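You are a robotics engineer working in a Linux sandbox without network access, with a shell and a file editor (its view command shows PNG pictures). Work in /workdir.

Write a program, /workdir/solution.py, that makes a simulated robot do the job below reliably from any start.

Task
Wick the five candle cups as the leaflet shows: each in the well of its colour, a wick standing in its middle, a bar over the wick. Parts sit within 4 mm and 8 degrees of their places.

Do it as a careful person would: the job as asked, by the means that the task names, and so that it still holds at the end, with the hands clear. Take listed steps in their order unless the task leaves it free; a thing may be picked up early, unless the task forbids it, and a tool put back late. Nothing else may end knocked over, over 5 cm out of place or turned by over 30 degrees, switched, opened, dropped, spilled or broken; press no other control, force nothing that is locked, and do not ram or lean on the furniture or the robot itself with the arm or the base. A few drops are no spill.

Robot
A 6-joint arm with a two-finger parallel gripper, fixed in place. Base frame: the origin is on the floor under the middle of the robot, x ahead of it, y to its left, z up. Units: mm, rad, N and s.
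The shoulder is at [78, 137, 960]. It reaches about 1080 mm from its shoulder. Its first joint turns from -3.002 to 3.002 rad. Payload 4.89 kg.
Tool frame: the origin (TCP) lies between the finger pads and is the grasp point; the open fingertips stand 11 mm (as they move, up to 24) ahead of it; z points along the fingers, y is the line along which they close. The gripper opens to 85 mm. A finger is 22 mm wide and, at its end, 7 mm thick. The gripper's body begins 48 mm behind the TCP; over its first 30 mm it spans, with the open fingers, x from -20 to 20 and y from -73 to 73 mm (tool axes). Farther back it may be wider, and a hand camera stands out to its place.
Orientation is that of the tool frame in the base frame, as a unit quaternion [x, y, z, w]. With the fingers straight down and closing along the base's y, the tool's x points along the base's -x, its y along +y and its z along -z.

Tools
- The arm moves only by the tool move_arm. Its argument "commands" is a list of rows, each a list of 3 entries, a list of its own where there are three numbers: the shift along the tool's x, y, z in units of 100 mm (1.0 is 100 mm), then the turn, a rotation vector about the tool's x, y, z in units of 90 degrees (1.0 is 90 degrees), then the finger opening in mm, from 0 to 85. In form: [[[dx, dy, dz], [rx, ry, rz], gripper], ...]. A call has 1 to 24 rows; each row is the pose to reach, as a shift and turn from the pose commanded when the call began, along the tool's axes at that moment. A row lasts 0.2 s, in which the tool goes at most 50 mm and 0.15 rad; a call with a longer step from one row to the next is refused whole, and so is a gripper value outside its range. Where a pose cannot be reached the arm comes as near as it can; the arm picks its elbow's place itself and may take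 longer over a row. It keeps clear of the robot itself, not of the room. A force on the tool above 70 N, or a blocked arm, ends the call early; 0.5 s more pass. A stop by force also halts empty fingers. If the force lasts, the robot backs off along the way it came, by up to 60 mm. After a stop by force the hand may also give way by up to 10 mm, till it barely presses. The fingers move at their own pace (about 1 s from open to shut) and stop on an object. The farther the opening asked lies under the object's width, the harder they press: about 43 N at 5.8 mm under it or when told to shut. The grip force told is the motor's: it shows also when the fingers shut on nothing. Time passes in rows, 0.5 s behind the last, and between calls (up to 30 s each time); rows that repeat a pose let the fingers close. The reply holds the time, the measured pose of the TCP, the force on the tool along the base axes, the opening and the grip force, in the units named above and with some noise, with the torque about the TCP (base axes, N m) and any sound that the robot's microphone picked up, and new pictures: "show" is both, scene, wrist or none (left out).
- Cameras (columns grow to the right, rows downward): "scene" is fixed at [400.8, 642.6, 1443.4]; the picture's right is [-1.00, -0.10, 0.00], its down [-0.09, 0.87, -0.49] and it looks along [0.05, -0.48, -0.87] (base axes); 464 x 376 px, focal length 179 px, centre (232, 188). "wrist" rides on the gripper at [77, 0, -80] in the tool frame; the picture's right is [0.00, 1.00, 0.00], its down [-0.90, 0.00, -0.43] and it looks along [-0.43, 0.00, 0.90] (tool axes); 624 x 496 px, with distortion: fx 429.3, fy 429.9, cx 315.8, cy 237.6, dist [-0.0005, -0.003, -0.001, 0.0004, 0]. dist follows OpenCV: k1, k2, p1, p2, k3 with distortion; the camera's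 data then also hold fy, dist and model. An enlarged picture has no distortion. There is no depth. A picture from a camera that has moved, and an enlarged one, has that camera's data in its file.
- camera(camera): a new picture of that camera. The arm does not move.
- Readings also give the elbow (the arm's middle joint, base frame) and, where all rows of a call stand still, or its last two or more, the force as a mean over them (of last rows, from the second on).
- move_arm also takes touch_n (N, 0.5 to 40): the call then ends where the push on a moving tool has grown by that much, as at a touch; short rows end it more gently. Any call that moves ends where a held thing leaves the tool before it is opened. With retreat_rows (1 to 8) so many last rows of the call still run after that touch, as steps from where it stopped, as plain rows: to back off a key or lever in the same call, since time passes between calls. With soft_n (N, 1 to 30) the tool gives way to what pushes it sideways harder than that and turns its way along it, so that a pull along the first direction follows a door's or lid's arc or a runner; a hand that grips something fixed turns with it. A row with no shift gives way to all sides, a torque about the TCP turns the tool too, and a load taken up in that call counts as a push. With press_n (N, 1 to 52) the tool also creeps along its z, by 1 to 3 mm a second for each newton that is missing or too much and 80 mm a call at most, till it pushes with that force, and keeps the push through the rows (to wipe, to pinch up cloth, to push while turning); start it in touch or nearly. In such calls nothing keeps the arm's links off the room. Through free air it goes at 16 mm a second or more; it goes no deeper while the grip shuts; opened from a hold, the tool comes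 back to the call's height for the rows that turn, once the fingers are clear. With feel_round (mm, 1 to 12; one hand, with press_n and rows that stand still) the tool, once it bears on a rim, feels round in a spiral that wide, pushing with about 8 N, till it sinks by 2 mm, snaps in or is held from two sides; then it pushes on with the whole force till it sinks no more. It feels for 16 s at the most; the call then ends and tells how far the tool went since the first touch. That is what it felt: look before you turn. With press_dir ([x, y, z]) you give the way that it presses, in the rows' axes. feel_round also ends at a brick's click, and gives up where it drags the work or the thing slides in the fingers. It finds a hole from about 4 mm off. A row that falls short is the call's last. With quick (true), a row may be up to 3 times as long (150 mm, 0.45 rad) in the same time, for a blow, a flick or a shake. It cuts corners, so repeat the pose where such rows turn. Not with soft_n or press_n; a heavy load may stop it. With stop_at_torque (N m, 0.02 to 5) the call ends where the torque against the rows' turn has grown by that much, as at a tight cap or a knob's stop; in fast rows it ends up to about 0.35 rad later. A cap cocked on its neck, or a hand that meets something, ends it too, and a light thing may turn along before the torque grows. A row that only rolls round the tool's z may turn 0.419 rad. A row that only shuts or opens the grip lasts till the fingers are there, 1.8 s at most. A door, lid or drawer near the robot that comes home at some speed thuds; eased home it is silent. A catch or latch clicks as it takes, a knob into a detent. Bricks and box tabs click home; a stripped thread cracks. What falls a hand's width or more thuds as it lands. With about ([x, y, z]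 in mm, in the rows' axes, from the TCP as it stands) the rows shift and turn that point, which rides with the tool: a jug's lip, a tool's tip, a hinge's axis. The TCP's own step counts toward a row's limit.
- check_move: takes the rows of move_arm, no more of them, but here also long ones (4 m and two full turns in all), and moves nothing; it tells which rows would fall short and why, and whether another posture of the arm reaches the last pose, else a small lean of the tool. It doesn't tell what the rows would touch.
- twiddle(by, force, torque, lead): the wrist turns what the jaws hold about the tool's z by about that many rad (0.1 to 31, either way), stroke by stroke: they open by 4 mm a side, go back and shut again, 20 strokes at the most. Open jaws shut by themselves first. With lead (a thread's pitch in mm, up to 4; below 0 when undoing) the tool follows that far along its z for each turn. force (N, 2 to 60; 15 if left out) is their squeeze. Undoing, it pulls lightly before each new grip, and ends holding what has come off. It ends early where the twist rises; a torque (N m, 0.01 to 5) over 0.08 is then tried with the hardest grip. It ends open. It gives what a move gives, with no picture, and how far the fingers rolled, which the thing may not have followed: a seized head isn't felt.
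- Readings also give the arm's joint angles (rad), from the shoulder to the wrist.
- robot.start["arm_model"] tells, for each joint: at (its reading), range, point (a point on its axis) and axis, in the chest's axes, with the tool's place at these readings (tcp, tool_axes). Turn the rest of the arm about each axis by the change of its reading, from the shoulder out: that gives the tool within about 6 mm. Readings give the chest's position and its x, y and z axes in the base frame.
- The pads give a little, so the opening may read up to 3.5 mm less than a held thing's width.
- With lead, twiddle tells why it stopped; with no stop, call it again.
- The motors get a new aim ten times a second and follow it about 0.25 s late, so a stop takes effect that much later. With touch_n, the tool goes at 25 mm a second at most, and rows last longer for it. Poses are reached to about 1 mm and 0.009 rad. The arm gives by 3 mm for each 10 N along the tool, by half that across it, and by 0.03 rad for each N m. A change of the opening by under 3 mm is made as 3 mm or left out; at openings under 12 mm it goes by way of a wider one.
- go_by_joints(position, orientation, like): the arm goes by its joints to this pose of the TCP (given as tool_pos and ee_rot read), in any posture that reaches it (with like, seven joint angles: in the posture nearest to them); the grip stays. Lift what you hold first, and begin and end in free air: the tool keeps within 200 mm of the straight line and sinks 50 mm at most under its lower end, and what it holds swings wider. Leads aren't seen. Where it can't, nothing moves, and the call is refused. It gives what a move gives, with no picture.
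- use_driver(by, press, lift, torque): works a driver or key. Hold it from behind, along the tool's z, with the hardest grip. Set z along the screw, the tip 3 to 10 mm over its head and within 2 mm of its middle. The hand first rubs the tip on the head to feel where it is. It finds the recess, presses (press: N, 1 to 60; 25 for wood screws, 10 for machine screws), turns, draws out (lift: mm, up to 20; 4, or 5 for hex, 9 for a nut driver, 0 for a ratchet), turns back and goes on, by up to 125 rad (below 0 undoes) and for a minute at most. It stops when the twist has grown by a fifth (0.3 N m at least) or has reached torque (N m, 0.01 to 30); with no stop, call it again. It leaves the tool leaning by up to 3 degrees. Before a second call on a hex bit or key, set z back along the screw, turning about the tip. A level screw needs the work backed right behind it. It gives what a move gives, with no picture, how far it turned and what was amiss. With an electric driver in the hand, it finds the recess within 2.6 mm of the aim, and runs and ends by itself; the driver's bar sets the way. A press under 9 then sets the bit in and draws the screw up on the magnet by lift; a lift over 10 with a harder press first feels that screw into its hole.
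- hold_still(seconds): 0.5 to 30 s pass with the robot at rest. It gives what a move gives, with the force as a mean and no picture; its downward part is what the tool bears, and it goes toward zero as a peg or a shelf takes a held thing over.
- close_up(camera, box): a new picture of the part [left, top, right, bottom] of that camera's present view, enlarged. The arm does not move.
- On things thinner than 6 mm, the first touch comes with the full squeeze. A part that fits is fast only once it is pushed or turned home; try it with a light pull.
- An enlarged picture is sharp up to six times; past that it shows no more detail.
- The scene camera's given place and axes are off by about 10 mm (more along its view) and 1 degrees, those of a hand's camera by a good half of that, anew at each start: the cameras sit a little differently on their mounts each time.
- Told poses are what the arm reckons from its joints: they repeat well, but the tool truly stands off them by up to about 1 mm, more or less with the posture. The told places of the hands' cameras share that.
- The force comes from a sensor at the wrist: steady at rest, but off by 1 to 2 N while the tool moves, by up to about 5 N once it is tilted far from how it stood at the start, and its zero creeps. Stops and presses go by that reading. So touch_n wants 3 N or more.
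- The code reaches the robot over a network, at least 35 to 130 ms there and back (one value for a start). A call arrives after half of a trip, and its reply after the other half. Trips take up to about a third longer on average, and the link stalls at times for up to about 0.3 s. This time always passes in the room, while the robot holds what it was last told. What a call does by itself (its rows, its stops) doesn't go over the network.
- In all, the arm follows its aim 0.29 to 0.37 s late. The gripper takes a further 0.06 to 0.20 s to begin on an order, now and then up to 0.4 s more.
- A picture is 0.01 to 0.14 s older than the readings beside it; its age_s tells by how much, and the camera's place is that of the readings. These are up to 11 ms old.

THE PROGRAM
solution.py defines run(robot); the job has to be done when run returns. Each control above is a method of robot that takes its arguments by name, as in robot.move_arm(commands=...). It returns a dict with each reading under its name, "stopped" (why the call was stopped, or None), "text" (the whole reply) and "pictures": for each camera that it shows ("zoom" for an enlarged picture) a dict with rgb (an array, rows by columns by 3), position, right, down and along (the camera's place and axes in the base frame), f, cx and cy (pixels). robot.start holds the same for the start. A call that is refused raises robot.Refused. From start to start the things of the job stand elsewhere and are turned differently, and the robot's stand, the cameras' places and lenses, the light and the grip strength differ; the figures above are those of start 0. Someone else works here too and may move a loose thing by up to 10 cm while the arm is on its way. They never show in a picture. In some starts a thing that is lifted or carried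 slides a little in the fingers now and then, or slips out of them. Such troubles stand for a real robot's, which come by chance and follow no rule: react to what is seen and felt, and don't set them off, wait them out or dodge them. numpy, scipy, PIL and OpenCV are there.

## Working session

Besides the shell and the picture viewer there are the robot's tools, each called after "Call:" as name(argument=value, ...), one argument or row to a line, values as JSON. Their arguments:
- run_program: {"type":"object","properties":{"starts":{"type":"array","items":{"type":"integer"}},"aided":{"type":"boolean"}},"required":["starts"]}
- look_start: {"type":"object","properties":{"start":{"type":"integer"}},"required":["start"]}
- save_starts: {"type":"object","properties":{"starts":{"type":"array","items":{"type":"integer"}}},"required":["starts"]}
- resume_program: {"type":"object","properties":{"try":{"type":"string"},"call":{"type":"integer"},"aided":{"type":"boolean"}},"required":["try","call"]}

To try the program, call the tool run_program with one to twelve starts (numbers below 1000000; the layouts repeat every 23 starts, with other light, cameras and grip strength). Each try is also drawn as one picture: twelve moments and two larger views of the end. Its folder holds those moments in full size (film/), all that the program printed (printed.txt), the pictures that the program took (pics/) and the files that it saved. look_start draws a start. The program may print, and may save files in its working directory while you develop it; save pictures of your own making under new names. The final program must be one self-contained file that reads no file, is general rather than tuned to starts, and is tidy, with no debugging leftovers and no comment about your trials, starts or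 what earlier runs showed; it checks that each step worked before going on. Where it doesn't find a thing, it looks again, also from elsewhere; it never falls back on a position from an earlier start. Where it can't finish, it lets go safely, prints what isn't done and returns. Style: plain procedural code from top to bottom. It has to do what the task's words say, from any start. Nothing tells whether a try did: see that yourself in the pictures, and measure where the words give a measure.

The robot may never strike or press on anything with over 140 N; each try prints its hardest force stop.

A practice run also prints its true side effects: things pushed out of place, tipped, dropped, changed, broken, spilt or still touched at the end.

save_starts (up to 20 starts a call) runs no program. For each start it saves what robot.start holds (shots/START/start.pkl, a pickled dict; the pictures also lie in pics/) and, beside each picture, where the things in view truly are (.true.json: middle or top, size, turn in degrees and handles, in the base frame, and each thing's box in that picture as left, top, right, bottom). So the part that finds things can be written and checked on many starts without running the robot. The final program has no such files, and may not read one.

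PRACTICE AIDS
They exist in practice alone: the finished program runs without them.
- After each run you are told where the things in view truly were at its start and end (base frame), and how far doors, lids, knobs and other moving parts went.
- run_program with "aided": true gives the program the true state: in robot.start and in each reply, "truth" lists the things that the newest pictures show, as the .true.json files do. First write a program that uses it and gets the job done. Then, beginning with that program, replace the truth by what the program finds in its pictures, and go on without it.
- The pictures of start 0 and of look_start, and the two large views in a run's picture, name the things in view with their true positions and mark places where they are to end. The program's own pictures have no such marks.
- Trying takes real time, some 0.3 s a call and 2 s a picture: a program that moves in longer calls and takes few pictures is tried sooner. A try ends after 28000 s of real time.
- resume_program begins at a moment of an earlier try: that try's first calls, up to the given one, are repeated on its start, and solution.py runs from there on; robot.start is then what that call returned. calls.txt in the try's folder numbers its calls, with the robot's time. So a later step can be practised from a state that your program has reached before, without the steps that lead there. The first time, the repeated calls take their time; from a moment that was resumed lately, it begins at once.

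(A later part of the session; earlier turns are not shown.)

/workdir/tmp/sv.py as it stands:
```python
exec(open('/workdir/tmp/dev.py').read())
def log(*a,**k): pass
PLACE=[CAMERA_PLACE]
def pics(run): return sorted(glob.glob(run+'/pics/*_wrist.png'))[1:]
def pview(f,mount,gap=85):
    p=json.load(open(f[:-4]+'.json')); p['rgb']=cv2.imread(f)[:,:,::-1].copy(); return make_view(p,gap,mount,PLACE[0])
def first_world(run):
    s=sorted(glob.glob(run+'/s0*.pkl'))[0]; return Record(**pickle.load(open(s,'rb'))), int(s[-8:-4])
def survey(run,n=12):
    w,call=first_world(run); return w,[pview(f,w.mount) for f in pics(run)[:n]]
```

Call:
run_program(
  starts=[42,46,66,68,76,81,88,89,91,98],
)

```text
start 42: the program ran to its end; ended at 560 s after 213 calls; force stops 0; side effects: none; picture: runs/017_start42/film.png
truly, at the start (base frame, mm): pouring jig middle [105.0, 684.0, 762.0], turned 0.0 degrees; candle cup middle [-204.0, 600.0, 776.0], turned 97.0 degrees; tabbed wick middle [272.0, 384.0, 746.0], turned 178.0 degrees; centring bar middle [355.0, 570.0, 763.0], turned 0.0 degrees; candle cup middle [145.0, 473.0, 776.0], turned 16.0 degrees; tabbed wick middle [343.0, 466.0, 789.0], turned 173.0 degrees; centring bar middle [455.0, 570.0, 763.0], turned 0.0 degrees; candle cup middle [-283.0, 514.0, 776.0], turned -131.0 degrees; tabbed wick middle [405.0, 457.0, 789.0], turned 0.0 degrees; centring bar middle [355.0, 620.0, 763.0], turned 0.0 degrees; candle cup middle [-18.0, 567.0, 776.0], turned -88.0 degrees; tabbed wick middle [315.0, 512.0, 789.0], turned 0.0 degrees; centring bar middle [483.0, 701.0, 761.0], turned -143.0 degrees; candle cup middle [54.0, 421.0, 773.0], turned 38.0 degrees; tabbed wick middle [375.0, 512.0,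 789.0], turned 0.0 degrees; centring bar middle [397.0, 680.0, 755.0], turned -80.0 degrees
truly, at the end (base frame, mm): pouring jig middle [105.0, 684.0, 762.0], turned 0.0 degrees; candle cup middle [-39.0, 692.0, 790.0], turned 87.0 degrees; centring bar middle [33.0, 692.0, 820.0], turned 90.0 degrees; candle cup middle [33.0, 691.0, 790.0], turned 56.0 degrees; tabbed wick middle [105.0, 691.0, 809.0], turned -147.0 degrees; centring bar middle [178.0, 692.0, 820.0], turned 93.0 degrees; candle cup middle [105.0, 691.0, 790.0], turned -142.0 degrees; tabbed wick middle [177.0, 692.0, 809.0], turned 31.0 degrees; centring bar middle [-39.0, 692.0, 820.0], turned 90.0 degrees; candle cup middle [176.0, 692.0, 790.0], turned -66.0 degrees; tabbed wick middle [-39.0, 692.0, 809.0], turned 41.0 degrees; centring bar middle [250.0, 693.0, 820.0], turned -90.0 degrees; candle cup middle [249.0, 693.0, 790.0], turned -11.0 degrees; tabbed wick middle [33.0, 691.0, 809.0], turned 40.0 degrees; centring bar middle [105.0, 690.0, 820.0], turned 90.0 degrees; candle leaflet middle [105.0, 845.0, 873.0], turned 0.0 degrees
end t=560 undone []

start 46: the program ran to its end; ended at 512 s after 192 calls; force stops 0; side effects: none; picture: runs/017_start46/film.png
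truly, at the start (base frame, mm): pouring jig middle [405.0, 684.0, 762.0], turned 0.0 degrees; candle cup middle [72.0, 578.0, 776.0], turned -108.0 degrees; tabbed wick middle [518.0, 384.0, 780.0], turned 133.0 degrees; centring bar middle [654.0, 581.0, 763.0], turned 0.0 degrees; candle cup middle [94.0, 417.0, 773.0], turned -155.0 degrees; tabbed wick middle [645.0, 457.0, 789.0], turned 0.0 degrees; centring bar middle [755.0, 570.0, 763.0], turned 0.0 degrees; candle cup middle [210.0, 570.0, 776.0], turned 0.0 degrees; tabbed wick middle [720.0, 461.0, 789.0], turned -4.0 degrees; centring bar middle [639.0, 709.0, 755.0], turned 5.0 degrees; candle cup middle [318.0, 415.0, 772.0], turned 144.0 degrees; tabbed wick middle [604.0, 503.0, 789.0], turned -145.0 degrees; centring bar middle [764.0, 715.0, 753.0], turned -106.0 degrees; candle cup middle [449.0, 454.0, 776.0], turned -80.0 degrees; tabbed wick middle [675.0, 512.0, 789.0], turned 0.0 degrees; centring bar middle [655.0, 670.0, 763.0], turned 0.0 degrees
truly, at the end (base frame, mm): pouring jig middle [405.0, 684.0, 762.0], turned 0.0 degrees; candle cup middle [261.0, 692.0, 790.0], turned -159.0 degrees; centring bar middle [333.0, 694.0, 820.0], turned 90.0 degrees; candle cup middle [332.0, 693.0, 790.0], turned 165.0 degrees; tabbed wick middle [406.0, 693.0, 809.0], turned 20.0 degrees; centring bar middle [478.0, 694.0, 820.0], turned 90.0 degrees; candle cup middle [405.0, 692.0, 790.0], turned -40.0 degrees; tabbed wick middle [477.0, 694.0, 809.0], turned 59.0 degrees; centring bar middle [405.0, 692.0, 820.0], turned -90.0 degrees; candle cup middle [477.0, 693.0, 790.0], turned 132.0 degrees; tabbed wick middle [262.0, 693.0, 809.0], turned -114.0 degrees; centring bar middle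 [548.0, 693.0, 820.0], turned -90.0 degrees; candle cup middle [548.0, 692.0, 790.0], turned -99.0 degrees; tabbed wick middle [332.0, 694.0, 809.0], turned 30.0 degrees; centring bar middle [261.0, 692.0, 820.0], turned -89.0 degrees; candle leaflet middle [405.0, 845.0, 873.0], turned 0.0 degrees
Looking again: a cup isn't where it was
end t=512 undone []

start 66: the program ran to its end; ended at 517 s after 201 calls; force stops 0; side effects: none; picture: runs/017_start66/film.png
truly, at the start (base frame, mm): pouring jig middle [405.0, 684.0, 762.0], turned 0.0 degrees; candle cup middle [44.0, 420.0, 773.0], turned -130.0 degrees; tabbed wick middle [572.0, 378.0, 746.0], turned -4.0 degrees; centring bar middle [655.0, 570.0, 763.0], turned 0.0 degrees; candle cup middle [126.0, 523.0, 776.0], turned -173.0 degrees; tabbed wick middle [645.0, 457.0, 789.0], turned 0.0 degrees; centring bar middle [755.0, 570.0, 763.0], turned 0.0 degrees; candle cup middle [46.0, 639.0, 776.0], turned -100.0 degrees; tabbed wick middle [705.0, 457.0, 789.0], turned 0.0 degrees; centring bar middle [685.0, 607.0, 761.0], turned 17.0 degrees; candle cup middle [45.0, 544.0, 776.0], turned 121.0 degrees; tabbed wick middle [615.0, 512.0, 789.0], turned 0.0 degrees; centring bar middle [795.0, 683.0, 760.0], turned -14.0 degrees; candle cup middle [380.0, 514.0, 776.0], turned -59.0 degrees; tabbed wick middle [675.0, 512.0, 789.0], turned 0.0 degrees; centring bar middle [717.0, 690.0, 755.0], turned 91.0 degrees
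truly, at the end (base frame, mm): pouring jig middle [405.0, 684.0, 762.0], turned 0.0 degrees; candle cup middle [261.0, 693.0, 790.0], turned -125.0 degrees; tabbed wick middle [548.0, 692.0, 809.0], turned -74.0 degrees; centring bar middle [261.0, 693.0, 820.0], turned 91.0 degrees; candle cup middle [334.0, 693.0, 790.0], turned 136.0 degrees; tabbed wick middle [405.0, 694.0, 809.0], turned 20.0 degrees; centring bar middle [333.0, 692.0, 820.0], turned 90.0 degrees; candle cup middle [404.0, 693.0, 790.0], turned -160.0 degrees; tabbed wick middle [476.0, 693.0, 809.0], turned 73.0 degrees; centring bar middle [549.0, 691.0, 820.0], turned 90.0 degrees; candle cup middle [476.0, 693.0, 790.0], turned 61.0 degrees; tabbed wick middle [261.0, 694.0, 809.0], turned 30.0 degrees; centring bar middle [477.0, 693.0, 820.0], turned 90.0 degrees; candle cup middle [549.0, 692.0, 790.0], turned -79.0 degrees; tabbed wick middle [334.0, 693.0, 809.0], turned 30.0 degrees; centring bar middle [404.0, 694.0, 820.0], turned -91.0 degrees
end t=517 undone []

start 68: the program ran to its end; ended at 597 s after 211 calls; force stops 0; side effects: none; picture: runs/017_start68/film.png
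truly, at the start (base frame, mm): pouring jig middle [391.0, 730.0, 762.0], turned 0.0 degrees; candle cup middle [6.0, 581.0, 776.0], turned -60.0 degrees; tabbed wick middle [528.0, 516.0, 789.0], turned -129.0 degrees; centring bar middle [640.0, 614.0, 763.0], turned 0.0 degrees; candle cup middle [367.0, 571.0, 776.0], turned 139.0 degrees; tabbed wick middle [629.0, 501.0, 789.0], turned 0.0 degrees; centring bar middle [740.0, 613.0, 763.0], turned 0.0 degrees; candle cup middle [186.0, 635.0, 776.0], turned -38.0 degrees; tabbed wick middle [689.0, 501.0, 789.0], turned 0.0 degrees; centring bar middle [640.0, 664.0, 763.0], turned 0.0 degrees; candle cup middle [281.0, 544.0, 776.0], turned -123.0 degrees; tabbed wick middle [599.0, 556.0, 789.0], turned 0.0 degrees; centring bar middle [740.0, 663.0, 763.0], turned 0.0 degrees; candle cup middle [26.0, 676.0, 776.0], turned -86.0 degrees; tabbed wick middle [659.0, 556.0, 789.0], turned 0.0 degrees; centring bar middle [679.0, 745.0, 757.0], turned -10.0 degrees
truly, at the end (base frame, mm): pouring jig middle [391.0, 730.0, 762.0], turned 0.0 degrees; candle cup middle [247.0, 739.0, 790.0], turned -111.0 degrees; tabbed wick middle [247.0, 740.0, 809.0], turned -97.0 degrees; centring bar middle [319.0, 738.0, 820.0], turned 89.0 degrees; candle cup middle [319.0, 739.0, 790.0], turned 108.0 degrees; tabbed wick middle [462.0, 737.0, 809.0], turned 100.0 degrees; centring bar middle [462.0, 737.0, 820.0], turned 90.0 degrees; candle cup middle [390.0, 737.0, 790.0], turned -89.0 degrees; centring bar middle [246.0, 739.0, 820.0], turned 90.0 degrees; candle cup middle [463.0, 737.0, 790.0], turned -153.0 degrees; tabbed wick middle [319.0, 739.0, 809.0], turned 30.0 degrees; centring bar middle [391.0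, 737.0, 820.0], turned 89.0 degrees; candle cup middle [534.0, 737.0, 790.0], turned -157.0 degrees; tabbed wick middle [390.0, 738.0, 809.0], turned 60.0 degrees; centring bar middle [534.0, 737.0, 820.0], turned -91.0 degrees; candle leaflet middle [405.0, 895.0, 873.0], turned 0.0 degrees
end t=597 undone []

start 76: the program ran to its end; ended at 478 s after 185 calls; force stops 0; side effects: none; picture: runs/017_start76/film.png
truly, at the start (base frame, mm): pouring jig middle [355.0, 684.0, 762.0], turned 0.0 degrees; candle cup middle [46.0, 613.0, 776.0], turned 3.0 degrees; candle cup middle [280.0, 480.0, 776.0], turned -27.0 degrees; candle cup middle [214.0, 582.0, 776.0], turned 95.0 degrees; candle cup middle [33.0, 463.0, 776.0], turned -60.0 degrees; candle cup middle [134.0, 444.0, 776.0], turned 98.0 degrees; blue t-shirt middle [-222.0, 360.0, 777.0], its own corners (two of the hem, then the upper outer ends) [[-180.0, 342.0, 748.0], [-246.0, 347.0, 747.0], [-313.0, 343.0, 747.0], [-167.0, 404.0, 747.0]], the middle of its top edge [-261.0, 371.0, 782.0], 20% lying open; ironing tray middle [-230.0, 350.0, 765.0], turned 0.0 degrees
truly, at the end (base frame, mm): pouring jig middle [355.0, 684.0, 762.0], turned 0.0 degrees; candle cup middle [212.0, 692.0, 790.0], turned -7.0 degrees; centring bar middle [213.0, 691.0, 820.0], turned 90.0 degrees; candle cup middle [284.0, 691.0, 790.0], turned 22.0 degrees; tabbed wick middle [354.0, 692.0, 809.0], turned 30.0 degrees; centring bar middle [354.0, 691.0, 820.0], turned 90.0 degrees; candle cup middle [354.0, 692.0, 790.0], turned 55.0 degrees; tabbed wick middle [427.0, 692.0, 809.0], turned 20.0 degrees; centring bar middle [426.0, 692.0, 820.0], turned -90.0 degrees; candle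 cup middle [427.0, 692.0, 790.0], turned -119.0 degrees; tabbed wick middle [212.0, 692.0, 809.0], turned 41.0 degrees; centring bar middle [499.0, 691.0, 820.0], turned -91.0 degrees; candle cup middle [498.0, 692.0, 790.0], turned 58.0 degrees; tabbed wick middle [284.0, 691.0, 809.0], turned 31.0 degrees; centring bar middle [284.0, 691.0, 820.0], turned 90.0 degrees; candle leaflet middle [355.0, 845.0, 873.0], turned 0.0 degrees
end t=478 undone []

start 81: the program ran to its end; ended at 595 s after 231 calls; force stops 0; side effects: none; picture: runs/017_start81/film.png
truly, at the start (base frame, mm): pouring jig middle [255.0, 684.0, 762.0], turned 0.0 degrees; candle cup middle [146.0, 492.0, 776.0], turned 50.0 degrees; tabbed wick middle [430.0, 375.0, 746.0], turned 172.0 degrees; centring bar middle [505.0, 570.0, 763.0], turned 0.0 degrees; candle cup middle [235.0, 521.0, 776.0], turned 17.0 degrees; tabbed wick middle [495.0, 457.0, 789.0], turned 0.0 degrees; centring bar middle [634.0, 566.0, 761.0], turned -142.0 degrees; candle cup middle [-85.0, 649.0, 776.0], turned -164.0 degrees; tabbed wick middle [555.0, 457.0, 789.0], turned 0.0 degrees; centring bar middle [505.0, 620.0, 763.0], turned 0.0 degrees; candle cup middle [-89.0, 500.0, 776.0], turned 126.0 degrees; tabbed wick middle [465.0, 512.0, 789.0], turned 0.0 degrees; centring bar middle [629.0, 697.0, 758.0], turned 174.0 degrees; candle cup middle [-14.0, 599.0, 776.0], turned 179.0 degrees; tabbed wick middle [540.0, 498.0, 789.0], turned 88.0 degrees; centring bar middle [573.0, 740.0, 751.0], turned -13.0 degrees
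truly, at the end (base frame, mm): pouring jig middle [255.0, 684.0, 762.0], turned 0.0 degrees; candle cup middle [111.0, 692.0, 790.0], turned 61.0 degrees; centring bar middle [398.0, 692.0, 820.0], turned -90.0 degrees; candle cup middle [183.0, 691.0, 790.0], turned 56.0 degrees; tabbed wick middle [182.0, 692.0, 809.0], turned 40.0 degrees; centring bar middle [183.0, 691.0, 820.0], turned -90.0 degrees; candle cup middle [255.0, 692.0, 790.0], turned -154.0 degrees; tabbed wick middle [327.0, 693.0, 809.0], turned 31.0 degrees; centring bar middle [111.0, 692.0, 820.0], turned 90.0 degrees; candle cup middle [328.0, 692.0, 790.0], turned 57.0 degrees; tabbed wick middle [111.0, 692.0, 809.0], turned 39.0 degrees; centring bar middle [255.0, 692.0, 820.0], turned -90.0 degrees; candle cup middle [399.0, 692.0, 790.0], turned 119.0 degrees; tabbed wick middle [255.0, 692.0, 809.0], turned 117.0 degrees; centring bar middle [328.0, 692.0, 820.0], turned -90.0 degrees; candle leaflet middle [255.0, 845.0, 873.0], turned 0.0 degrees
Looking again: stopped in row 4: the held thing left the tool; the commanded pose is now the measured one
Looking again: stopped in row 4: the held thing left the tool; the commanded pose is now the measured one
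Looking again: stopped in row 7: the held thing left the tool; the commanded pose is now the measured one
end t=595 undone []

start 88: the program crashed; ended at 904 s after 328 calls; force stops 0; side effects: none; picture: runs/017_start88/film.png
truly, at the start (base frame, mm): pouring jig middle [105.0, 684.0, 762.0], turned 0.0 degrees; candle cup middle [-204.0, 600.0, 776.0], turned 97.0 degrees; centring bar middle [355.0, 570.0, 763.0], turned 0.0 degrees; candle cup middle [145.0, 473.0, 776.0], turned 16.0 degrees; centring bar middle [455.0, 570.0, 763.0], turned 0.0 degrees; candle cup middle [-283.0, 514.0, 776.0], turned -131.0 degrees; centring bar middle [355.0, 620.0, 763.0], turned 0.0 degrees; candle cup middle [-18.0, 567.0, 776.0], turned -88.0 degrees; centring bar middle [483.0, 701.0, 761.0], turned -143.0 degrees; candle cup middle [54.0, 421.0, 773.0], turned 38.0 degrees; centring bar middle [397.0, 680.0, 755.0], turned -80.0 degrees
truly, at the end (base frame, mm): pouring jig middle [105.0, 684.0, 762.0], turned 0.0 degrees; tabbed wick middle [195.0, 500.0, 789.0], turned 16.0 degrees; centring bar middle [355.0, 570.0, 763.0], turned 0.0 degrees; candle cup middle [34.0, 692.0, 790.0], turned 56.0 degrees; tabbed wick middle [104.0, 692.0, 809.0], turned -147.0 degrees; centring bar middle [455.0, 570.0, 763.0], turned 0.0 degrees; candle cup middle [105.0, 692.0, 790.0], turned -142.0 degrees; tabbed wick middle [176.0, 693.0, 809.0], turned 30.0 degrees; centring bar middle [355.0, 620.0, 763.0], turned 0.0 degrees; candle cup middle [176.0, 692.0, 790.0], turned -68.0 degrees; centring bar middle [483.0, 702.0, 760.0], turned -144.0 degrees; candle cup middle [248.0, 692.0, 790.0], turned 69.0 degrees; centring bar middle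 [397.0, 680.0, 755.0], turned -80.0 degrees; candle leaflet middle [105.0, 845.0, 873.0], turned 0.0 degrees; candle board middle [105.0, 585.0, 750.0], turned 0.0 degrees
Looking again: stopped in row 5: the held thing left the tool; the commanded pose is now the measured one
Looking again: stopped in row 6: the held thing left the tool; the commanded pose is now the measured one
Looking again: the wick doesn't go in
Looking again: the wick doesn't go in
Looking again: the wick doesn't go in
Looking again: the wick doesn't go in
Traceback (most recent call last):
  File "solution.py", line 1711, in run
    do_job(world)
    ~~~~~~^^^^^^^
  File "solution.py", line 1686, in do_job
    do_step(world, due[0])
    ~~~~~~~^^^^^^^^^^^^^^^
  File "solution.py", line 1674, in do_step
    inspect(world, well)
    ~~~~~~~^^^^^^^^^^^^^
  File "solution.py", line 1345, in inspect
    take_stock(world, close_views(world, well), well)
                      ~~~~~~~~~~~^^^^^^^^^^^^^
  File "solution.py", line 1340, in close_views
    return look(world, places, away=230, height=55)
  File "solution.py", line 1256, in look
    views.append(travel(world, aloft(world, tool)))
                 ~~~~~~^^^^^^^^^^^^^^^^^^^^^^^^^^^
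  File "solution.py", line 1036, in travel
    return move_freely(world, rise + path + sink, picture=True)
  File "solution.py", line 973, in move_freely
    view = move(world, poses + poses[-1:] * (2 if picture else 0), step, picture)
  File "solution.py", line 965, in move
    view = take_reply(world, world.robot.move_arm(commands=commands, **options, **show))
                             ~~~~~~~~~~~~~~~~~~~~^^^^^^^^^^^^^^^^^^^^^^^^^^^^^^^^^^^^^^
  File "solution.py", line 1737, in g
    if world.reply['t'] > CAP: log('CAP'); raise SystemError('cap')
                                           ^^^^^^^^^^^^^^^^^^^^^^^^
SystemError: cap

start 89: the program ran to its end; ended at 506 s after 198 calls; force stops 0; side effects: none; picture: runs/017_start89/film.png
truly, at the start (base frame, mm): pouring jig middle [405.0, 684.0, 762.0], turned 0.0 degrees; candle cup middle [44.0, 420.0, 773.0], turned -130.0 degrees; tabbed wick middle [572.0, 378.0, 746.0], turned -4.0 degrees; centring bar middle [655.0, 570.0, 763.0], turned 0.0 degrees; candle cup middle [126.0, 523.0, 776.0], turned -173.0 degrees; tabbed wick middle [645.0, 457.0, 789.0], turned 0.0 degrees; centring bar middle [755.0, 570.0, 763.0], turned 0.0 degrees; candle cup middle [46.0, 639.0, 776.0], turned -100.0 degrees; centring bar middle [685.0, 607.0, 761.0], turned 17.0 degrees; candle cup middle [45.0, 544.0, 776.0], turned 121.0 degrees; tabbed wick middle [615.0, 512.0, 789.0], turned 0.0 degrees; centring bar middle [795.0, 683.0, 760.0], turned -14.0 degrees; candle cup middle [380.0, 514.0, 776.0], turned -59.0 degrees; tabbed wick middle [675.0, 512.0, 789.0], turned 0.0 degrees; centring bar middle [717.0, 690.0, 755.0], turned 91.0 degrees; candle board middle [405.0, 585.0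, 750.0], turned 0.0 degrees
truly, at the end (base frame, mm): pouring jig middle [405.0, 684.0, 762.0], turned 0.0 degrees; candle cup middle [261.0, 692.0, 790.0], turned -130.0 degrees; centring bar middle [262.0, 691.0, 820.0], turned 90.0 degrees; candle cup middle [334.0, 691.0, 790.0], turned 136.0 degrees; tabbed wick middle [405.0, 692.0, 809.0], turned 21.0 degrees; centring bar middle [406.0, 692.0, 820.0], turned 90.0 degrees; candle cup middle [406.0, 692.0, 790.0], turned -159.0 degrees; tabbed wick middle [476.0, 693.0, 809.0], turned 71.0 degrees; centring bar middle [334.0, 691.0, 820.0], turned 90.0 degrees; candle cup middle [477.0, 693.0, 790.0], turned 61.0 degrees; tabbed wick middle [261.0, 692.0, 809.0], turned 30.0 degrees; centring bar middle [548.0, 692.0, 820.0], turned 90.0 degrees; candle cup middle [548.0, 691.0, 790.0], turned -79.0 degrees; tabbed wick middle [334.0, 692.0, 809.0], turned 29.0 degrees; centring bar middle [477.0, 692.0, 820.0], turned 90.0 degrees; candle leaflet middle [405.0, 845.0, 873.0], turned 0.0 degrees
end t=506 undone []

start 91: the program ran to its end; ended at 602 s after 213 calls; force stops 0; side effects: none; picture: runs/017_start91/film.png
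truly, at the start (base frame, mm): pouring jig middle [391.0, 730.0, 762.0], turned 0.0 degrees; candle cup middle [6.0, 581.0, 776.0], turned -60.0 degrees; tabbed wick middle [528.0, 516.0, 789.0], turned -129.0 degrees; centring bar middle [640.0, 614.0, 763.0], turned 0.0 degrees; candle cup middle [367.0, 571.0, 776.0], turned 139.0 degrees; centring bar middle [740.0, 613.0, 763.0], turned 0.0 degrees; candle cup middle [186.0, 635.0, 776.0], turned -38.0 degrees; tabbed wick middle [689.0, 501.0, 789.0], turned 0.0 degrees; centring bar middle [640.0, 664.0, 763.0], turned 0.0 degrees; candle cup middle [281.0, 544.0, 776.0], turned -123.0 degrees; centring bar middle [740.0, 663.0, 763.0], turned 0.0 degrees; candle cup middle [26.0, 676.0, 776.0], turned -86.0 degrees; tabbed wick middle [659.0, 556.0, 789.0], turned 0.0 degrees; centring bar middle [679.0, 745.0, 757.0], turned -10.0 degrees; blue t-shirt middle [-172.0, 410.0, 777.0], its own corners (two of the hem, then the upper outer ends) [[-130.0, 392.0, 748.0], [-196.0, 397.0, 747.0], [-263.0, 393.0, 747.0], [-117.0, 454.0, 747.0]], the middle of its top edge [-211.0, 421.0, 782.0], 20% lying open; ironing tray middle [-180.0, 400.0, 765.0], turned 0.0 degrees
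truly, at the end (base frame, mm): pouring jig middle [391.0, 730.0, 762.0], turned 0.0 degrees; candle cup middle [247.0, 738.0, 790.0], turned -110.0 degrees; tabbed wick middle [247.0, 739.0, 809.0], turned -99.0 degrees; centring bar middle [464.0, 737.0, 820.0], turned 89.0 degrees; candle cup middle [319.0, 738.0, 790.0], turned 108.0 degrees; tabbed wick middle [463.0, 737.0, 809.0], turned 95.0 degrees; centring bar middle [391.0, 738.0, 820.0], turned 90.0 degrees; candle cup middle [391.0, 738.0, 790.0], turned -89.0 degrees; tabbed wick middle [533.0, 736.0, 809.0], turned 138.0 degrees; centring bar middle [247.0, 738.0, 820.0], turned 90.0 degrees; candle cup middle [463.0, 737.0, 790.0], turned -154.0 degrees; tabbed wick middle [319.0, 738.0, 809.0], turned 29.0 degrees; centring bar middle [318.0, 737.0, 820.0], turned 89.0 degrees; candle cup middle [534.0, 737.0, 790.0], turned -146.0 degrees; tabbed wick middle [390.0, 738.0, 809.0], turned 59.0 degrees; centring bar middle [533.0, 736.0, 820.0], turned -90.0 degrees
Looking again: stopped in row 5: the held thing left the tool; the commanded pose is now the measured one
Looking again: stopped in row 6: the held thing left the tool; the commanded pose is now the measured one
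Looking again: a bar isn't where it was
end t=602 undone []

start 98: the program ran to its end; ended at 488 s after 182 calls; force stops 0; side effects: none; picture: runs/017_start98/film.png
truly, at the start (base frame, mm): pouring jig middle [205.0, 684.0, 762.0], turned 0.0 degrees; candle cup middle [-107.0, 520.0, 776.0], turned 86.0 degrees; tabbed wick middle [335.0, 337.0, 780.0], turned -160.0 degrees; centring bar middle [455.0, 570.0, 763.0], turned 0.0 degrees; candle cup middle [109.0, 418.0, 773.0], turned 152.0 degrees; tabbed wick middle [445.0, 457.0, 789.0], turned 0.0 degrees; centring bar middle [555.0, 570.0, 763.0], turned 0.0 degrees; candle cup middle [245.0, 469.0, 776.0], turned 173.0 degrees; tabbed wick middle [505.0, 457.0, 789.0], turned 0.0 degrees; centring bar middle [455.0, 620.0, 763.0], turned 0.0 degrees; candle cup middle [-177.0, 522.0, 776.0], turned 1.0 degrees; tabbed wick middle [415.0, 512.0, 789.0], turned 0.0 degrees; centring bar middle [616.0, 663.0, 755.0], turned -59.0 degrees; candle cup middle [126.0, 550.0, 776.0], turned 120.0 degrees; tabbed wick middle [475.0, 512.0, 789.0], turned 0.0 degrees; centring bar middle [495.0, 689.0, 757.0], turned -53.0 degrees
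truly, at the end (base frame, mm): pouring jig middle [205.0, 684.0, 762.0], turned 0.0 degrees; candle cup middle [62.0, 692.0, 790.0], turned 66.0 degrees; tabbed wick middle [348.0, 692.0, 809.0], turned -130.0 degrees; centring bar middle [134.0, 693.0, 820.0], turned 90.0 degrees; candle cup middle [134.0, 692.0, 790.0], turned -160.0 degrees; tabbed wick middle [206.0, 693.0, 809.0], turned 30.0 degrees; centring bar middle [205.0, 692.0, 820.0], turned 90.0 degrees; candle cup middle [206.0, 692.0, 790.0], turned -137.0 degrees; tabbed wick middle [278.0, 693.0, 809.0], turned 30.0 degrees; centring bar middle [61.0, 691.0, 820.0], turned 89.0 degrees; candle cup middle [277.0, 692.0, 790.0], turned 1.0 degrees; tabbed wick middle [61.0, 692.0, 809.0], turned 39.0 degrees; centring bar middle [278.0, 692.0, 820.0], turned -90.0 degrees; candle cup middle [349.0, 692.0, 790.0], turned 70.0 degrees; tabbed wick middle [133.0, 693.0, 809.0], turned 30.0 degrees; centring bar middle [348.0, 692.0, 820.0], turned 90.0 degrees
end t=488 undone []
```

```bash
cd /workdir; grep -v ' stock \|parts:\|in cup\|   well' runs/017_start88/log.txt | cut -c1-190 | sed -n 30,150p
```

```text
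  53   155s     pick cup mark 0.79 d [ 0.1 -0.1  0. ] rot [0. 0. 0.] 
  55   160s   grip missed -0.0 gap 50.8 force 25 None
  56   163s     hold cup mark 0.61 d [-0.6  0.8 -2.2] rot [-0.2  0.4 -0. ] 
  56   163s     jig jig mark 0.94 d [ 0.   0.1 -0. ] rot [-0.  0.  0.] 
  58   166s   put missed -1.1 off [-0.8  0. ] force [-0.6, -0.3, 2.9] None
  61   171s     left cup mark 0.75 d [-0.7 -0.2  0. ] rot [ 0. -0.  0.] 
  61   171s pick cup [ 54.3 420.9 773.3] tilt 17 -> well 4 4 cost 2 grip 52/70 lean 3
  62   174s     pick cup mark 0.82 d [ 0.3 -0.  -0.1] rot [0.4 0.4 0. ] 
  64   179s   grip missed 0.2 gap 51.9 force 33 None
  65   179s STOP stopped in row 6: the held thing left the tool; the commanded pose is now the measured one [83.2, 466.4, 918.3] 45.5
  65   180s TROUBLE [ 84.  466.7 918.2] stopped in row 6: the held thing left the tool; the commanded pose is now the measured one
  70   190s pick cup [106.3 351.9 764.5] tilt 88 -> well 4 4 cost 40 grip 52/70 lean 43
  71   196s     pick cup mark 0.75 d [-0.3 -0.1  0.1] rot [0.4 3.4 0. ] 
  73   200s   grip missed 0.0 gap 51.9 force 33 None
  75   207s     hold cup mark 0.88 d [ 0.8 -0.9  0.6] rot [-0.6 -1.4  0. ] 
  75   207s     jig jig mark 0.88 d [-0.1  0.5  0. ] rot [ 0. -0.  0.] 
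  77   211s   put missed 1.0 off [-0.5 -0.2] force [-0.8, 1.6, 1.2] stopped in row 2: the force on the tool 
  80   215s     left cup mark 0.53 d [-0.6 -0.2  0. ] rot [ 0.1  0.  -0. ] 
  84   225s INSPECT 4
  87   234s pick wick [314.6 510.9 789.2] tilt 0 -> well 0 0 cost 0 grip 3/21 lean 0
  88   238s     pick wick mark 0.84 d [1.3 1.1 0. ] rot [ 0.  0. -0.] 
  90   241s   grip missed -0.3 gap 3.2 force 38 None
  91   246s     hold wick mark 0.92 d [ 0.1 -0.1  0. ] rot [-0.1 -0.3  0. ] 
  91   246s     target cup mark 0.68 d [ 0.1 -0.4  0. ] rot [ 0.  0. -0.] 
  93   250s   put missed 1.5 off [ 0.3 -0.1] force [0.7, 0.5, 0.9] stopped in row 4: the force on the tool 
  94   252s   slid off [-0.3  0.1  0.2] force [1.6, -0.5, -0.2] None
  97   256s     left wick mark 0.89 d [-0.9  0.9 -0. ] rot [0. 0. 0.] 
  97   256s pick wick [375.6 511.8 789.2] tilt 0 -> well 1 1 cost 0 grip 3/21 lean 0
  98   260s     pick wick mark 0.87 d [0.1 0.1 0. ] rot [0. 0. 0.] 
 100   264s   grip missed 0.1 gap 3.2 force 38 None
 101   268s     hold wick mark 0.86 d [ 0.1 -0.2  0. ] rot [ 0.1 -0.5 -0. ] 
 101   268s     target cup mark 0.63 d [ 0.8 -0.3  0. ] rot [ 0. -0.  0.] 
 103   272s   put missed 1.5 off [0.2 0.4] force [0.5, 0.6, 0.0] stopped in row 4: the force on the tool 
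 104   274s   slid off [ 0.2 -0.3  0. ] force [1.0, 0.2, -0.7] None
 107   278s     left wick mark 0.91 d [ 0.4  1.2 -0. ] rot [0. 0. 0.] 
 107   278s pick wick [343.6 465.8 789.2] tilt 0 -> well 2 2 cost 0 grip 3/21 lean 0
 108   282s     pick wick mark 0.86 d [-0.1 -0.   0. ] rot [ 0.  0. -0.] 
 110   285s   grip missed -0.0 gap 3.2 force 37 None
 111   289s     hold wick mark 0.90 d [ 0.1 -0.1  0. ] rot [ 0.1 -0.3 -0. ] 
 111   289s     target cup mark 0.71 d [-0.1 -0.3  0. ] rot [ 0.  0. -0.] 
 113   294s   put missed 1.5 off [0.3 0.4] force [0.7, 0.6, 0.8] stopped in row 4: the force on the tool 
 114   295s   slid off [-1.  -0.6  0. ] force [1.1, 0.1, 0.0] None
 117   300s     left wick mark 0.88 d [-1.   0.1 -0. ] rot [0. 0. 0.] 
 117   300s pick wick [405.5 456.8 789.2] tilt 0 -> well 3 3 cost 0 grip 3/21 lean 0
 118   303s     pick wick mark 0.86 d [0.2 0.1 0. ] rot [0. 0. 0.] 
 120   307s   grip missed -0.6 gap 3.2 force 38 None
 121   311s     hold wick mark 0.86 d [ 0.1 -0.4  0. ] rot [ 0. -0.  0.] 
 121   311s     target cup mark 0.64 d [-0.6 -0.3  0. ] rot [ 0. -0. -0.] 
 123   315s   put missed 1.6 off [0.2 0.1] force [0.7, 0.3, 0.8] stopped in row 4: the force on the tool 
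 124   317s   slid off [-0.2 -0.2  0. ] force [1.3, -1.0, 0.1] None
 127   321s     left wick mark 0.89 d [-1.2  1.1 -0. ] rot [0. 0. 0.] 
 127   321s pick wick [271.5 394.5 747.4] tilt 96 -> well 4 None cost 63 grip 3/21 lean 36
 129   333s     pick wick mark 0.63 d [ 0.8 -2.6  0. ] rot [ 0.9  2.1 -0. ] 
 129   333s pick wick [272.3 391.9 747.4] tilt 98 -> well 4 None cost 66 grip 3/21 lean 38
 130   336s     pick wick mark 0.70 d [-0.2  1.2 -0. ] rot [0.  1.2 0. ] 
 132   340s   grip missed 0.2 gap 3.2 force 38 None
 134   350s     hold wick mark 0.79 d [-1.5 -2.6  8.9] rot [-0.2  7.4  0. ] 
 136   357s     hold wick mark 0.81 d [ 0.5 -0.  -2.5] rot [  0.1 -14.1  -0.1] 
 138   365s     hold wick mark 0.79 d [0.1 0.5 0.1] rot [ 0.1  0.1 -0. ] 
 144   379s pick wick [194.5 498.8 789.2] tilt 0 -> well 4 4 cost 0 grip 3/21 lean 0
 145   382s     pick wick mark 0.87 d [0.1 0.5 0. ] rot [0. 0. 0.] 
 147   386s   grip missed 0.4 gap 3.2 force 39 None
 148   389s     hold wick mark 0.93 d [ 0.  -0.3  0. ] rot [0.  0.2 0. ] 
 148   389s     target cup mark 0.54 d [-0.7  0.1  0. ] rot [ 0. -0. -0.] 
 150   392s   put missed 50.2 off [0.7 0.5] force [1.0, -0.1, 0.8] stopped in row 1: the force on the tool 
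 152   395s     hold wick mark 0.93 d [-0.  -0.   0.1] rot [-0. -0.  0.] 
 152   395s     target cup mark 0.55 d [-0.8  0.1 -0. ] rot [ 0. -0. -0.] 
 154   398s   put missed 50.0 off [-0.1  0.1] force [0.7, 0.8, 1.0] stopped in row 1: the force on the tool 
 156   400s     hold wick mark 0.93 d [-0.  -0.1  0.1] rot [0.  0.2 0. ] 
 156   400s     target cup mark 0.56 d [-0.7 -0.2 -0. ] rot [ 0. -0. -0.] 
 158   403s   put missed 50.1 off [-0.1  0.1] force [0.2, -0.3, 0.6] stopped in row 1: the force on the tool 
 159   404s TROUBLE [248.5 702.1 922.9] the wick doesn't go in
 163   413s INSPECT 4
 167   426s     hold wick mark 0.93 d [ 0.  -0.1  0.1] rot [-0.1  0.3  0. ] 
 167   426s     target cup mark 0.56 d [-0.9 -0.   0. ] rot [ 0. -0. -0.] 
 169   429s   put missed 50.4 off [0.2 0. ] force [0.8, 0.8, -0.2] stopped in row 1: the force on the tool 
 171   432s     hold wick mark 0.93 d [-0.  -0.2  0.1] rot [ 0.1  0.2 -0. ] 
 171   432s     target cup mark 0.55 d [-0.6  0.  -0. ] rot [ 0. -0.  0.] 
 173   434s   put missed 50.1 off [0.1 0. ] force [-0.1, 0.1, 0.0] stopped in row 1: the force on the tool 
 175   437s     hold wick mark 0.93 d [-0.  -0.1  0. ] rot [-0.   0.1  0. ] 
 175   437s     target cup mark 0.55 d [-0.7  0.3  0. ] rot [ 0. -0.  0.] 
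 177   440s   put missed 50.3 off [-0.2 -0.2] force [0.5, -0.3, 0.7] stopped in row 1: the force on the tool 
 178   441s TROUBLE [248.7 702.3 923.1] the wick doesn't go in
 182   450s INSPECT 4
 186   469s     hold wick mark 0.83 d [ 0.1 -0.2  0. ] rot [ 0.1  0.7 -0. ] 
 192   482s pick wick [195.2 497.5 789.2] tilt 0 -> well 4 4 cost 0 grip 3/21 lean 0
 193   488s     pick wick mark 0.88 d [0.2 0.2 0. ] rot [ 0.  0. -0.] 
 195   492s   grip missed -0.2 gap 3.2 force 38 None
 196   495s     hold wick mark 0.94 d [ 0.  -0.6 -0.1] rot [-0.  -1.2 -0. ] 
 196   495s     target cup mark 0.54 d [-0.5 -0.   0. ] rot [ 0. -0.  0.] 
 198   498s   put missed 52.5 off [ 0.1 -0.6] force [0.5, 0.5, 0.6] stopped in row 1: the force on the tool 
 200   501s     hold wick mark 0.94 d [-0.1 -0.2  0. ] rot [0.  0.9 0. ] 
 200   501s     target cup mark 0.55 d [-0.7  0.2 -0. ] rot [ 0. -0.  0.] 
 202   503s   put missed 52.2 off [-0.2  0.1] force [0.4, 0.8, 0.7] stopped in row 1: the force on the tool 
 204   506s     hold wick mark 0.93 d [ 0.  -0.3  0. ] rot [ 0.1  0.1 -0. ] 
 204   506s     target cup mark 0.56 d [-0.8  0.1  0. ] rot [ 0. -0.  0.] 
 206   509s   put missed 52.6 off [-0.4 -0.3] force [1.2, 0.2, 1.0] stopped in row 1: the force on the tool 
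 207   510s TROUBLE [248.  703.2 922.5] the wick doesn't go in
 211   518s INSPECT 4
 215   538s     hold wick mark 0.94 d [0. 0. 0.] rot [-0.1  0.1  0. ] 
 215   538s     target cup mark 0.56 d [-1.   0.3  0. ] rot [ 0. -0. -0.] 
 217   540s   put missed 52.3 off [-0.2 -0.1] force [0.3, 0.8, 1.1] stopped in row 1: the force on the tool 
 219   543s     hold wick mark 0.94 d [-0. -0. -0.] rot [-0.   0.1  0. ] 
 219   543s     target cup mark 0.55 d [-0.8  0.1  0. ] rot [ 0. -0.  0.] 
 221   546s   put missed 51.9 off [ 0.3 -0. ] force [0.8, 0.5, 0.7] stopped in row 1: the force on the tool 
 223   549s     hold wick mark 0.93 d [-0.  -0.2  0. ] rot [ 0.1  0.4 -0. ] 
 223   549s     target cup mark 0.55 d [-0.9 -0.1  0. ] rot [ 0. -0. -0.] 
 225   551s   put missed 51.9 off [0.2 0.2] force [0.1, 1.2, 1.6] stopped in row 1: the force on the tool 
 226   552s TROUBLE [248.6 703.5 922.8] the wick doesn't go in
 230   561s INSPECT 4
 234   581s     hold wick mark 0.81 d [ 0.  -0.3 -0. ] rot [0.  0.7 0. ] 
 257   640s INSPECT 0
 260   656s INSPECT 1
 263   669s INSPECT 2
 266   682s INSPECT 3
 269   696s INSPECT 4
 278   728s SHORT rm can: row 3 (row 3: the arm would meet the robot's body; short by 9.0 mm and 0.087 rad) [210.6, 287.9, 1004.2]
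 279   729s SHORT rm can: row 1 (row 1: the arm would meet the robot's body; short by 39.0 mm and 0.035 rad) [210.6, 287.9, 1004.1]
 280   730s SHORT rm can: row 1 (row 1: the arm would meet the robot's body; short by 20.0 mm and 0.07 rad) [210.7, 287.9, 1004.2]
 281   731s SHORT rm can: row 1 (row 1: the arm would meet the robot's body; short by 42.0 mm and 0.122 rad) [210.7, 287.9, 1004.2]
 282   732s SHORT rm can: row 1 (row 1: the arm would meet the robot's body; short by 43.0 mm and 0.122 rad) [210.6, 287.9, 1004.2]
```

View /workdir/runs/017_start88/film.png

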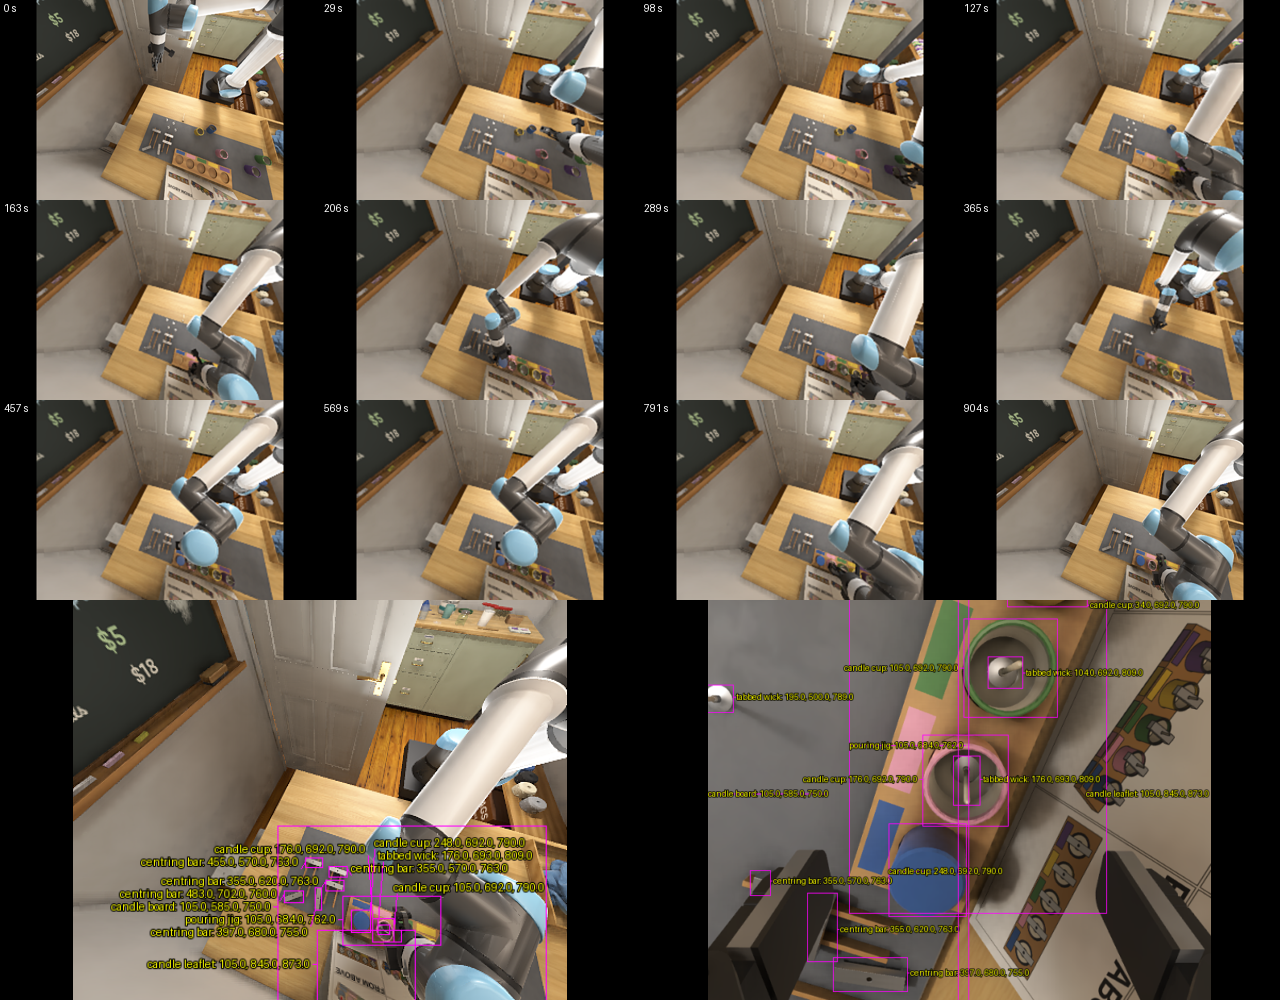

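```bash
cd /workdir; ls runs/017_start88 | sed -n 1,200p | tr '\n' ' ' | cut -c1-2500; echo; cat tmp/stocks.py tmp/dev.py
```

```text
calls.txt d0016_stock.jpg d0017_pick_cup.jpg d0017_pick_cup.pkl d0025_stock.jpg d0026_pick_cup.jpg d0026_pick_cup.pkl d0029_hold_cup.jpg d0029_hold_cup.pkl d0029_jig_jig.jpg d0029_jig_jig.pkl d0034_left_cup.jpg d0034_left_cup.pkl d0035_pick_cup.jpg d0035_pick_cup.pkl d0038_hold_cup.jpg d0038_hold_cup.pkl d0038_jig_jig.jpg d0038_jig_jig.pkl d0043_left_cup.jpg d0043_left_cup.pkl d0044_pick_cup.jpg d0044_pick_cup.pkl d0047_hold_cup.jpg d0047_hold_cup.pkl d0047_jig_jig.jpg d0047_jig_jig.pkl d0052_left_cup.jpg d0052_left_cup.pkl d0053_pick_cup.jpg d0053_pick_cup.pkl d0056_hold_cup.jpg d0056_hold_cup.pkl d0056_jig_jig.jpg d0056_jig_jig.pkl d0061_left_cup.jpg d0061_left_cup.pkl d0062_pick_cup.jpg d0062_pick_cup.pkl d0070_stock.jpg d0071_pick_cup.jpg d0071_pick_cup.pkl d0075_hold_cup.jpg d0075_hold_cup.pkl d0075_jig_jig.jpg d0075_jig_jig.pkl d0080_left_cup.jpg d0080_left_cup.pkl d0084_stock.jpg d0087_stock.jpg d0088_pick_wick.jpg d0088_pick_wick.pkl d0091_hold_wick.jpg d0091_hold_wick.pkl d0091_target_cup.jpg d0091_target_cup.pkl d0097_left_wick.jpg d0097_left_wick.pkl d0098_pick_wick.jpg d0098_pick_wick.pkl d0101_hold_wick.jpg d0101_hold_wick.pkl d0101_target_cup.jpg d0101_target_cup.pkl d0107_left_wick.jpg d0107_left_wick.pkl d0108_pick_wick.jpg d0108_pick_wick.pkl d0111_hold_wick.jpg d0111_hold_wick.pkl d0111_target_cup.jpg d0111_target_cup.pkl d0117_left_wick.jpg d0117_left_wick.pkl d0118_pick_wick.jpg d0118_pick_wick.pkl d0121_hold_wick.jpg d0121_hold_wick.pkl d0121_target_cup.jpg d0121_target_cup.pkl d0127_left_wick.jpg d0127_left_wick.pkl d0129_pick_wick.jpg d0129_pick_wick.pkl d0130_pick_wick.jpg d0130_pick_wick.pkl d0134_hold_wick.jpg d0134_hold_wick.pkl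 d0136_hold_wick.jpg d0136_hold_wick.pkl d0138_hold_wick.jpg d0138_hold_wick.pkl d0144_stock.jpg d0145_pick_wick.jpg d0145_pick_wick.pkl d0148_hold_wick.jpg d0148_hold_wick.pkl d0148_target_cup.jpg d0148_target_cup.pkl d0152_hold_wick.jpg d0152_hold_wick.pkl d0152_target_cup.jpg d0152_target_cup.pkl d0156_hold_wick.jpg d0156_hold_wick.pkl d0156_target_cup.jpg d0156_target_cup.pkl d0163_stock.jpg d0166_stock.jpg d0167_hold_wick.jpg d0167_hold_wick.pkl d0167_target_cup.jpg d0167_target_cup.pkl d0171_hold_wick.jpg d0171_hold_wick.pkl d0171_target_cup.jpg d0171_target_cup.pkl d0175_hold_wick.jpg d0175_hold_wick.pkl d0175_target_cup.jpg d0175_target_cup.pkl d0182_stock.jpg d0185_stock.jpg d0186_hold_wick.jpg d0186_hold_wick.pkl d0192_stock.jpg d0193_pick_wick.jpg d0193_pick_wick.pkl d0196_hold_wick.jpg d0196_ho

exec(open('/workdir/tmp/sv.py').read())
def stocks(run):
    """(call, world after, picture files) for each stock event"""
    fs=pics(run); pos=[np.array(json.load(open(f[:-4]+'.json'))['position']) for f in fs]
    at=0
    for s in sorted(glob.glob(run+'/s0*.pkl')):
        w=Record(**pickle.load(open(s,'rb'))); call=int(s[-8:-4])
        im=cv2.imread(run+'/d%04d_stock.jpg'%call)
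        n=sum(im[r:r+496,c:c+624].mean()>3 for r in range(0,im.shape[0],496) for c in range(0,im.shape[1],624))
        eye=carry(w.tool,CAMERA_PLACE)
        ks=[k for k in range(at,len(fs)) if norm(pos[k]-eye)<0.3]
        if not ks: continue
        k=ks[0]; at=k+1
        yield call,w,fs[k-n+1:k+1]
import sys,glob,pickle,time,json
import numpy as np, cv2
for f in sorted(glob.glob('/workdir/src/[a-z]_*.py')): exec(compile(open(f).read(),f,'exec'))
np.set_printoptions(precision=1,suppress=True,linewidth=170)
def toolof(o): return frame(Rotation.from_quat(o['ee_rot']).as_matrix(),o['tool_pos'])
def vof(o,mount=np.eye(4)): return make_view(o['pictures']['wrist'],o['finger_gap'],mount)
def overlay(v,items,sc=1,crop=None):
    im=np.uint8(np.clip(v.rgb,0,255))[:,:,::-1].copy(); im[v.free==0]=im[v.free==0]//4*3
    im=cv2.resize(im,None,fx=sc,fy=sc,interpolation=cv2.INTER_CUBIC)
    for kind,pose in items:
        for u in drawn(v,kind,pose)[1]:
            if abs(u).max()<2000: cv2.circle(im,tuple(np.int32(((u+.5)*sc-.5)*16)),int(16*(1 if sc>1 else .7)),(0,0,255),-1,cv2.LINE_AA,4)
    if crop:
        c=np.int32(project(v,crop[0][:3,3])*sc); im=cv2.getRectSubPix(im,(crop[1],crop[1]),(float(c[0]),float(c[1])))
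    return im
def sheet(ims,cols,out='/workdir/tmp/x1.png'):
    ims=list(ims)
    while len(ims)%cols: ims.append(np.zeros_like(ims[0]))
    cv2.imwrite(out,np.vstack([np.hstack(ims[k:k+cols]) for k in range(0,len(ims),cols)]))
```

View /workdir/runs/017_start88/d0070_stock.jpg

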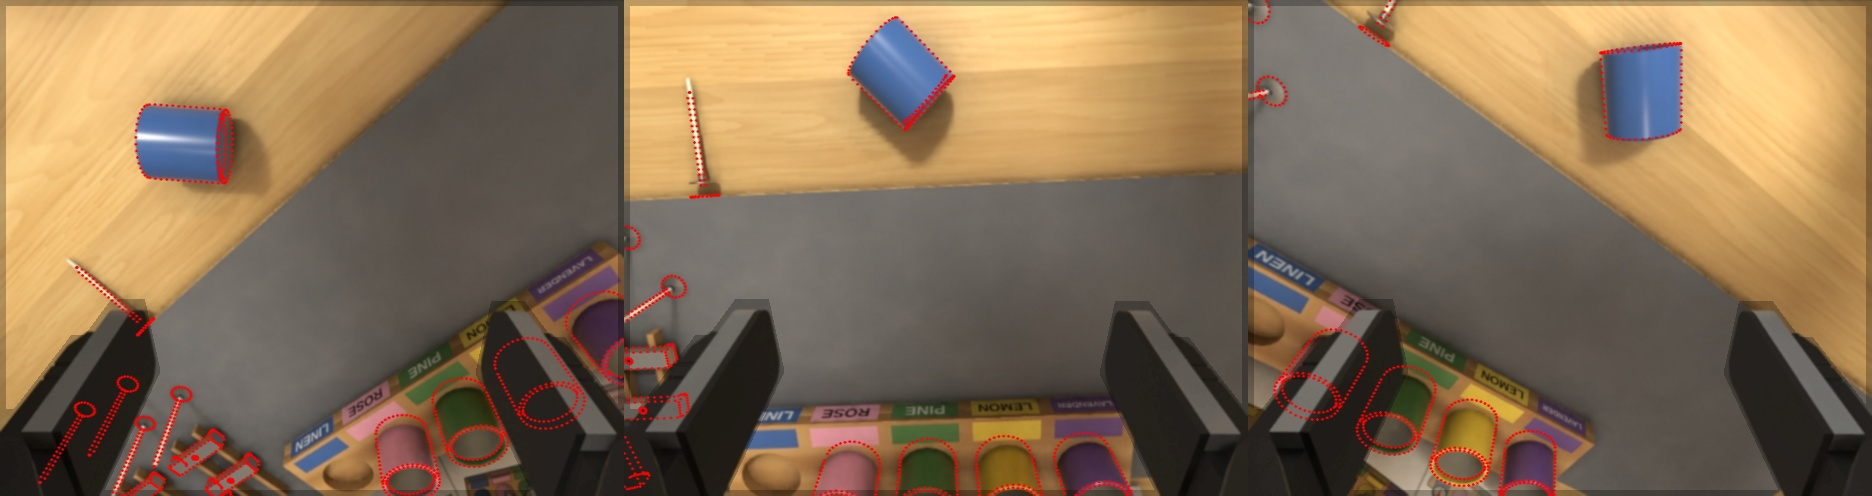

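```bash
cd /workdir; cat tmp/sv.py tmp/raw.py; python - <<'E'
import cv2,numpy as np
r='runs/017_start88/'
ims=[cv2.imread(r+f) for f in ('d0071_pick_cup.jpg','d0075_hold_cup.jpg','d0080_left_cup.jpg')]
cv2.imwrite('tmp/x1.png',np.hstack(ims))
E
```

```text
exec(open('/workdir/tmp/dev.py').read())
def log(*a,**k): pass
PLACE=[CAMERA_PLACE]
def pics(run): return sorted(glob.glob(run+'/pics/*_wrist.png'))[1:]
def pview(f,mount,gap=85):
    p=json.load(open(f[:-4]+'.json')); p['rgb']=cv2.imread(f)[:,:,::-1].copy(); return make_view(p,gap,mount,PLACE[0])
def first_world(run):
    s=sorted(glob.glob(run+'/s0*.pkl'))[0]; return Record(**pickle.load(open(s,'rb'))), int(s[-8:-4])
def survey(run,n=12):
    w,call=first_world(run); return w,[pview(f,w.mount) for f in pics(run)[:n]]
import sys; exec(open('/workdir/tmp/dev.py').read())
def load(f):
    d=pickle.load(open(f,'rb')); k=d['view']
    pic=dict(k['pic']); pic['rgb']=cv2.imdecode(k['rgb'],1)
    v=make_view(pic,k['gap'],k['mount']); v.free=cv2.imdecode(k['free'],0); v.screens=k['screens']
    d['view']=v; return d
if __name__=='__main__' and len(sys.argv)>2 and sys.argv[1].isdigit():
    fs=[f for p in sys.argv[2:] for f in sorted(glob.glob(p))]
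    ims=[]
    for f in fs:
        d=load(f); im=np.uint8(np.clip(d['view'].rgb,0,255))[:,:,::-1].copy()
        ims.append(cv2.putText(im,f[5:-4],(5,15),0,.5,(0,255,255),1))
    sheet(ims,int(sys.argv[1]))
```

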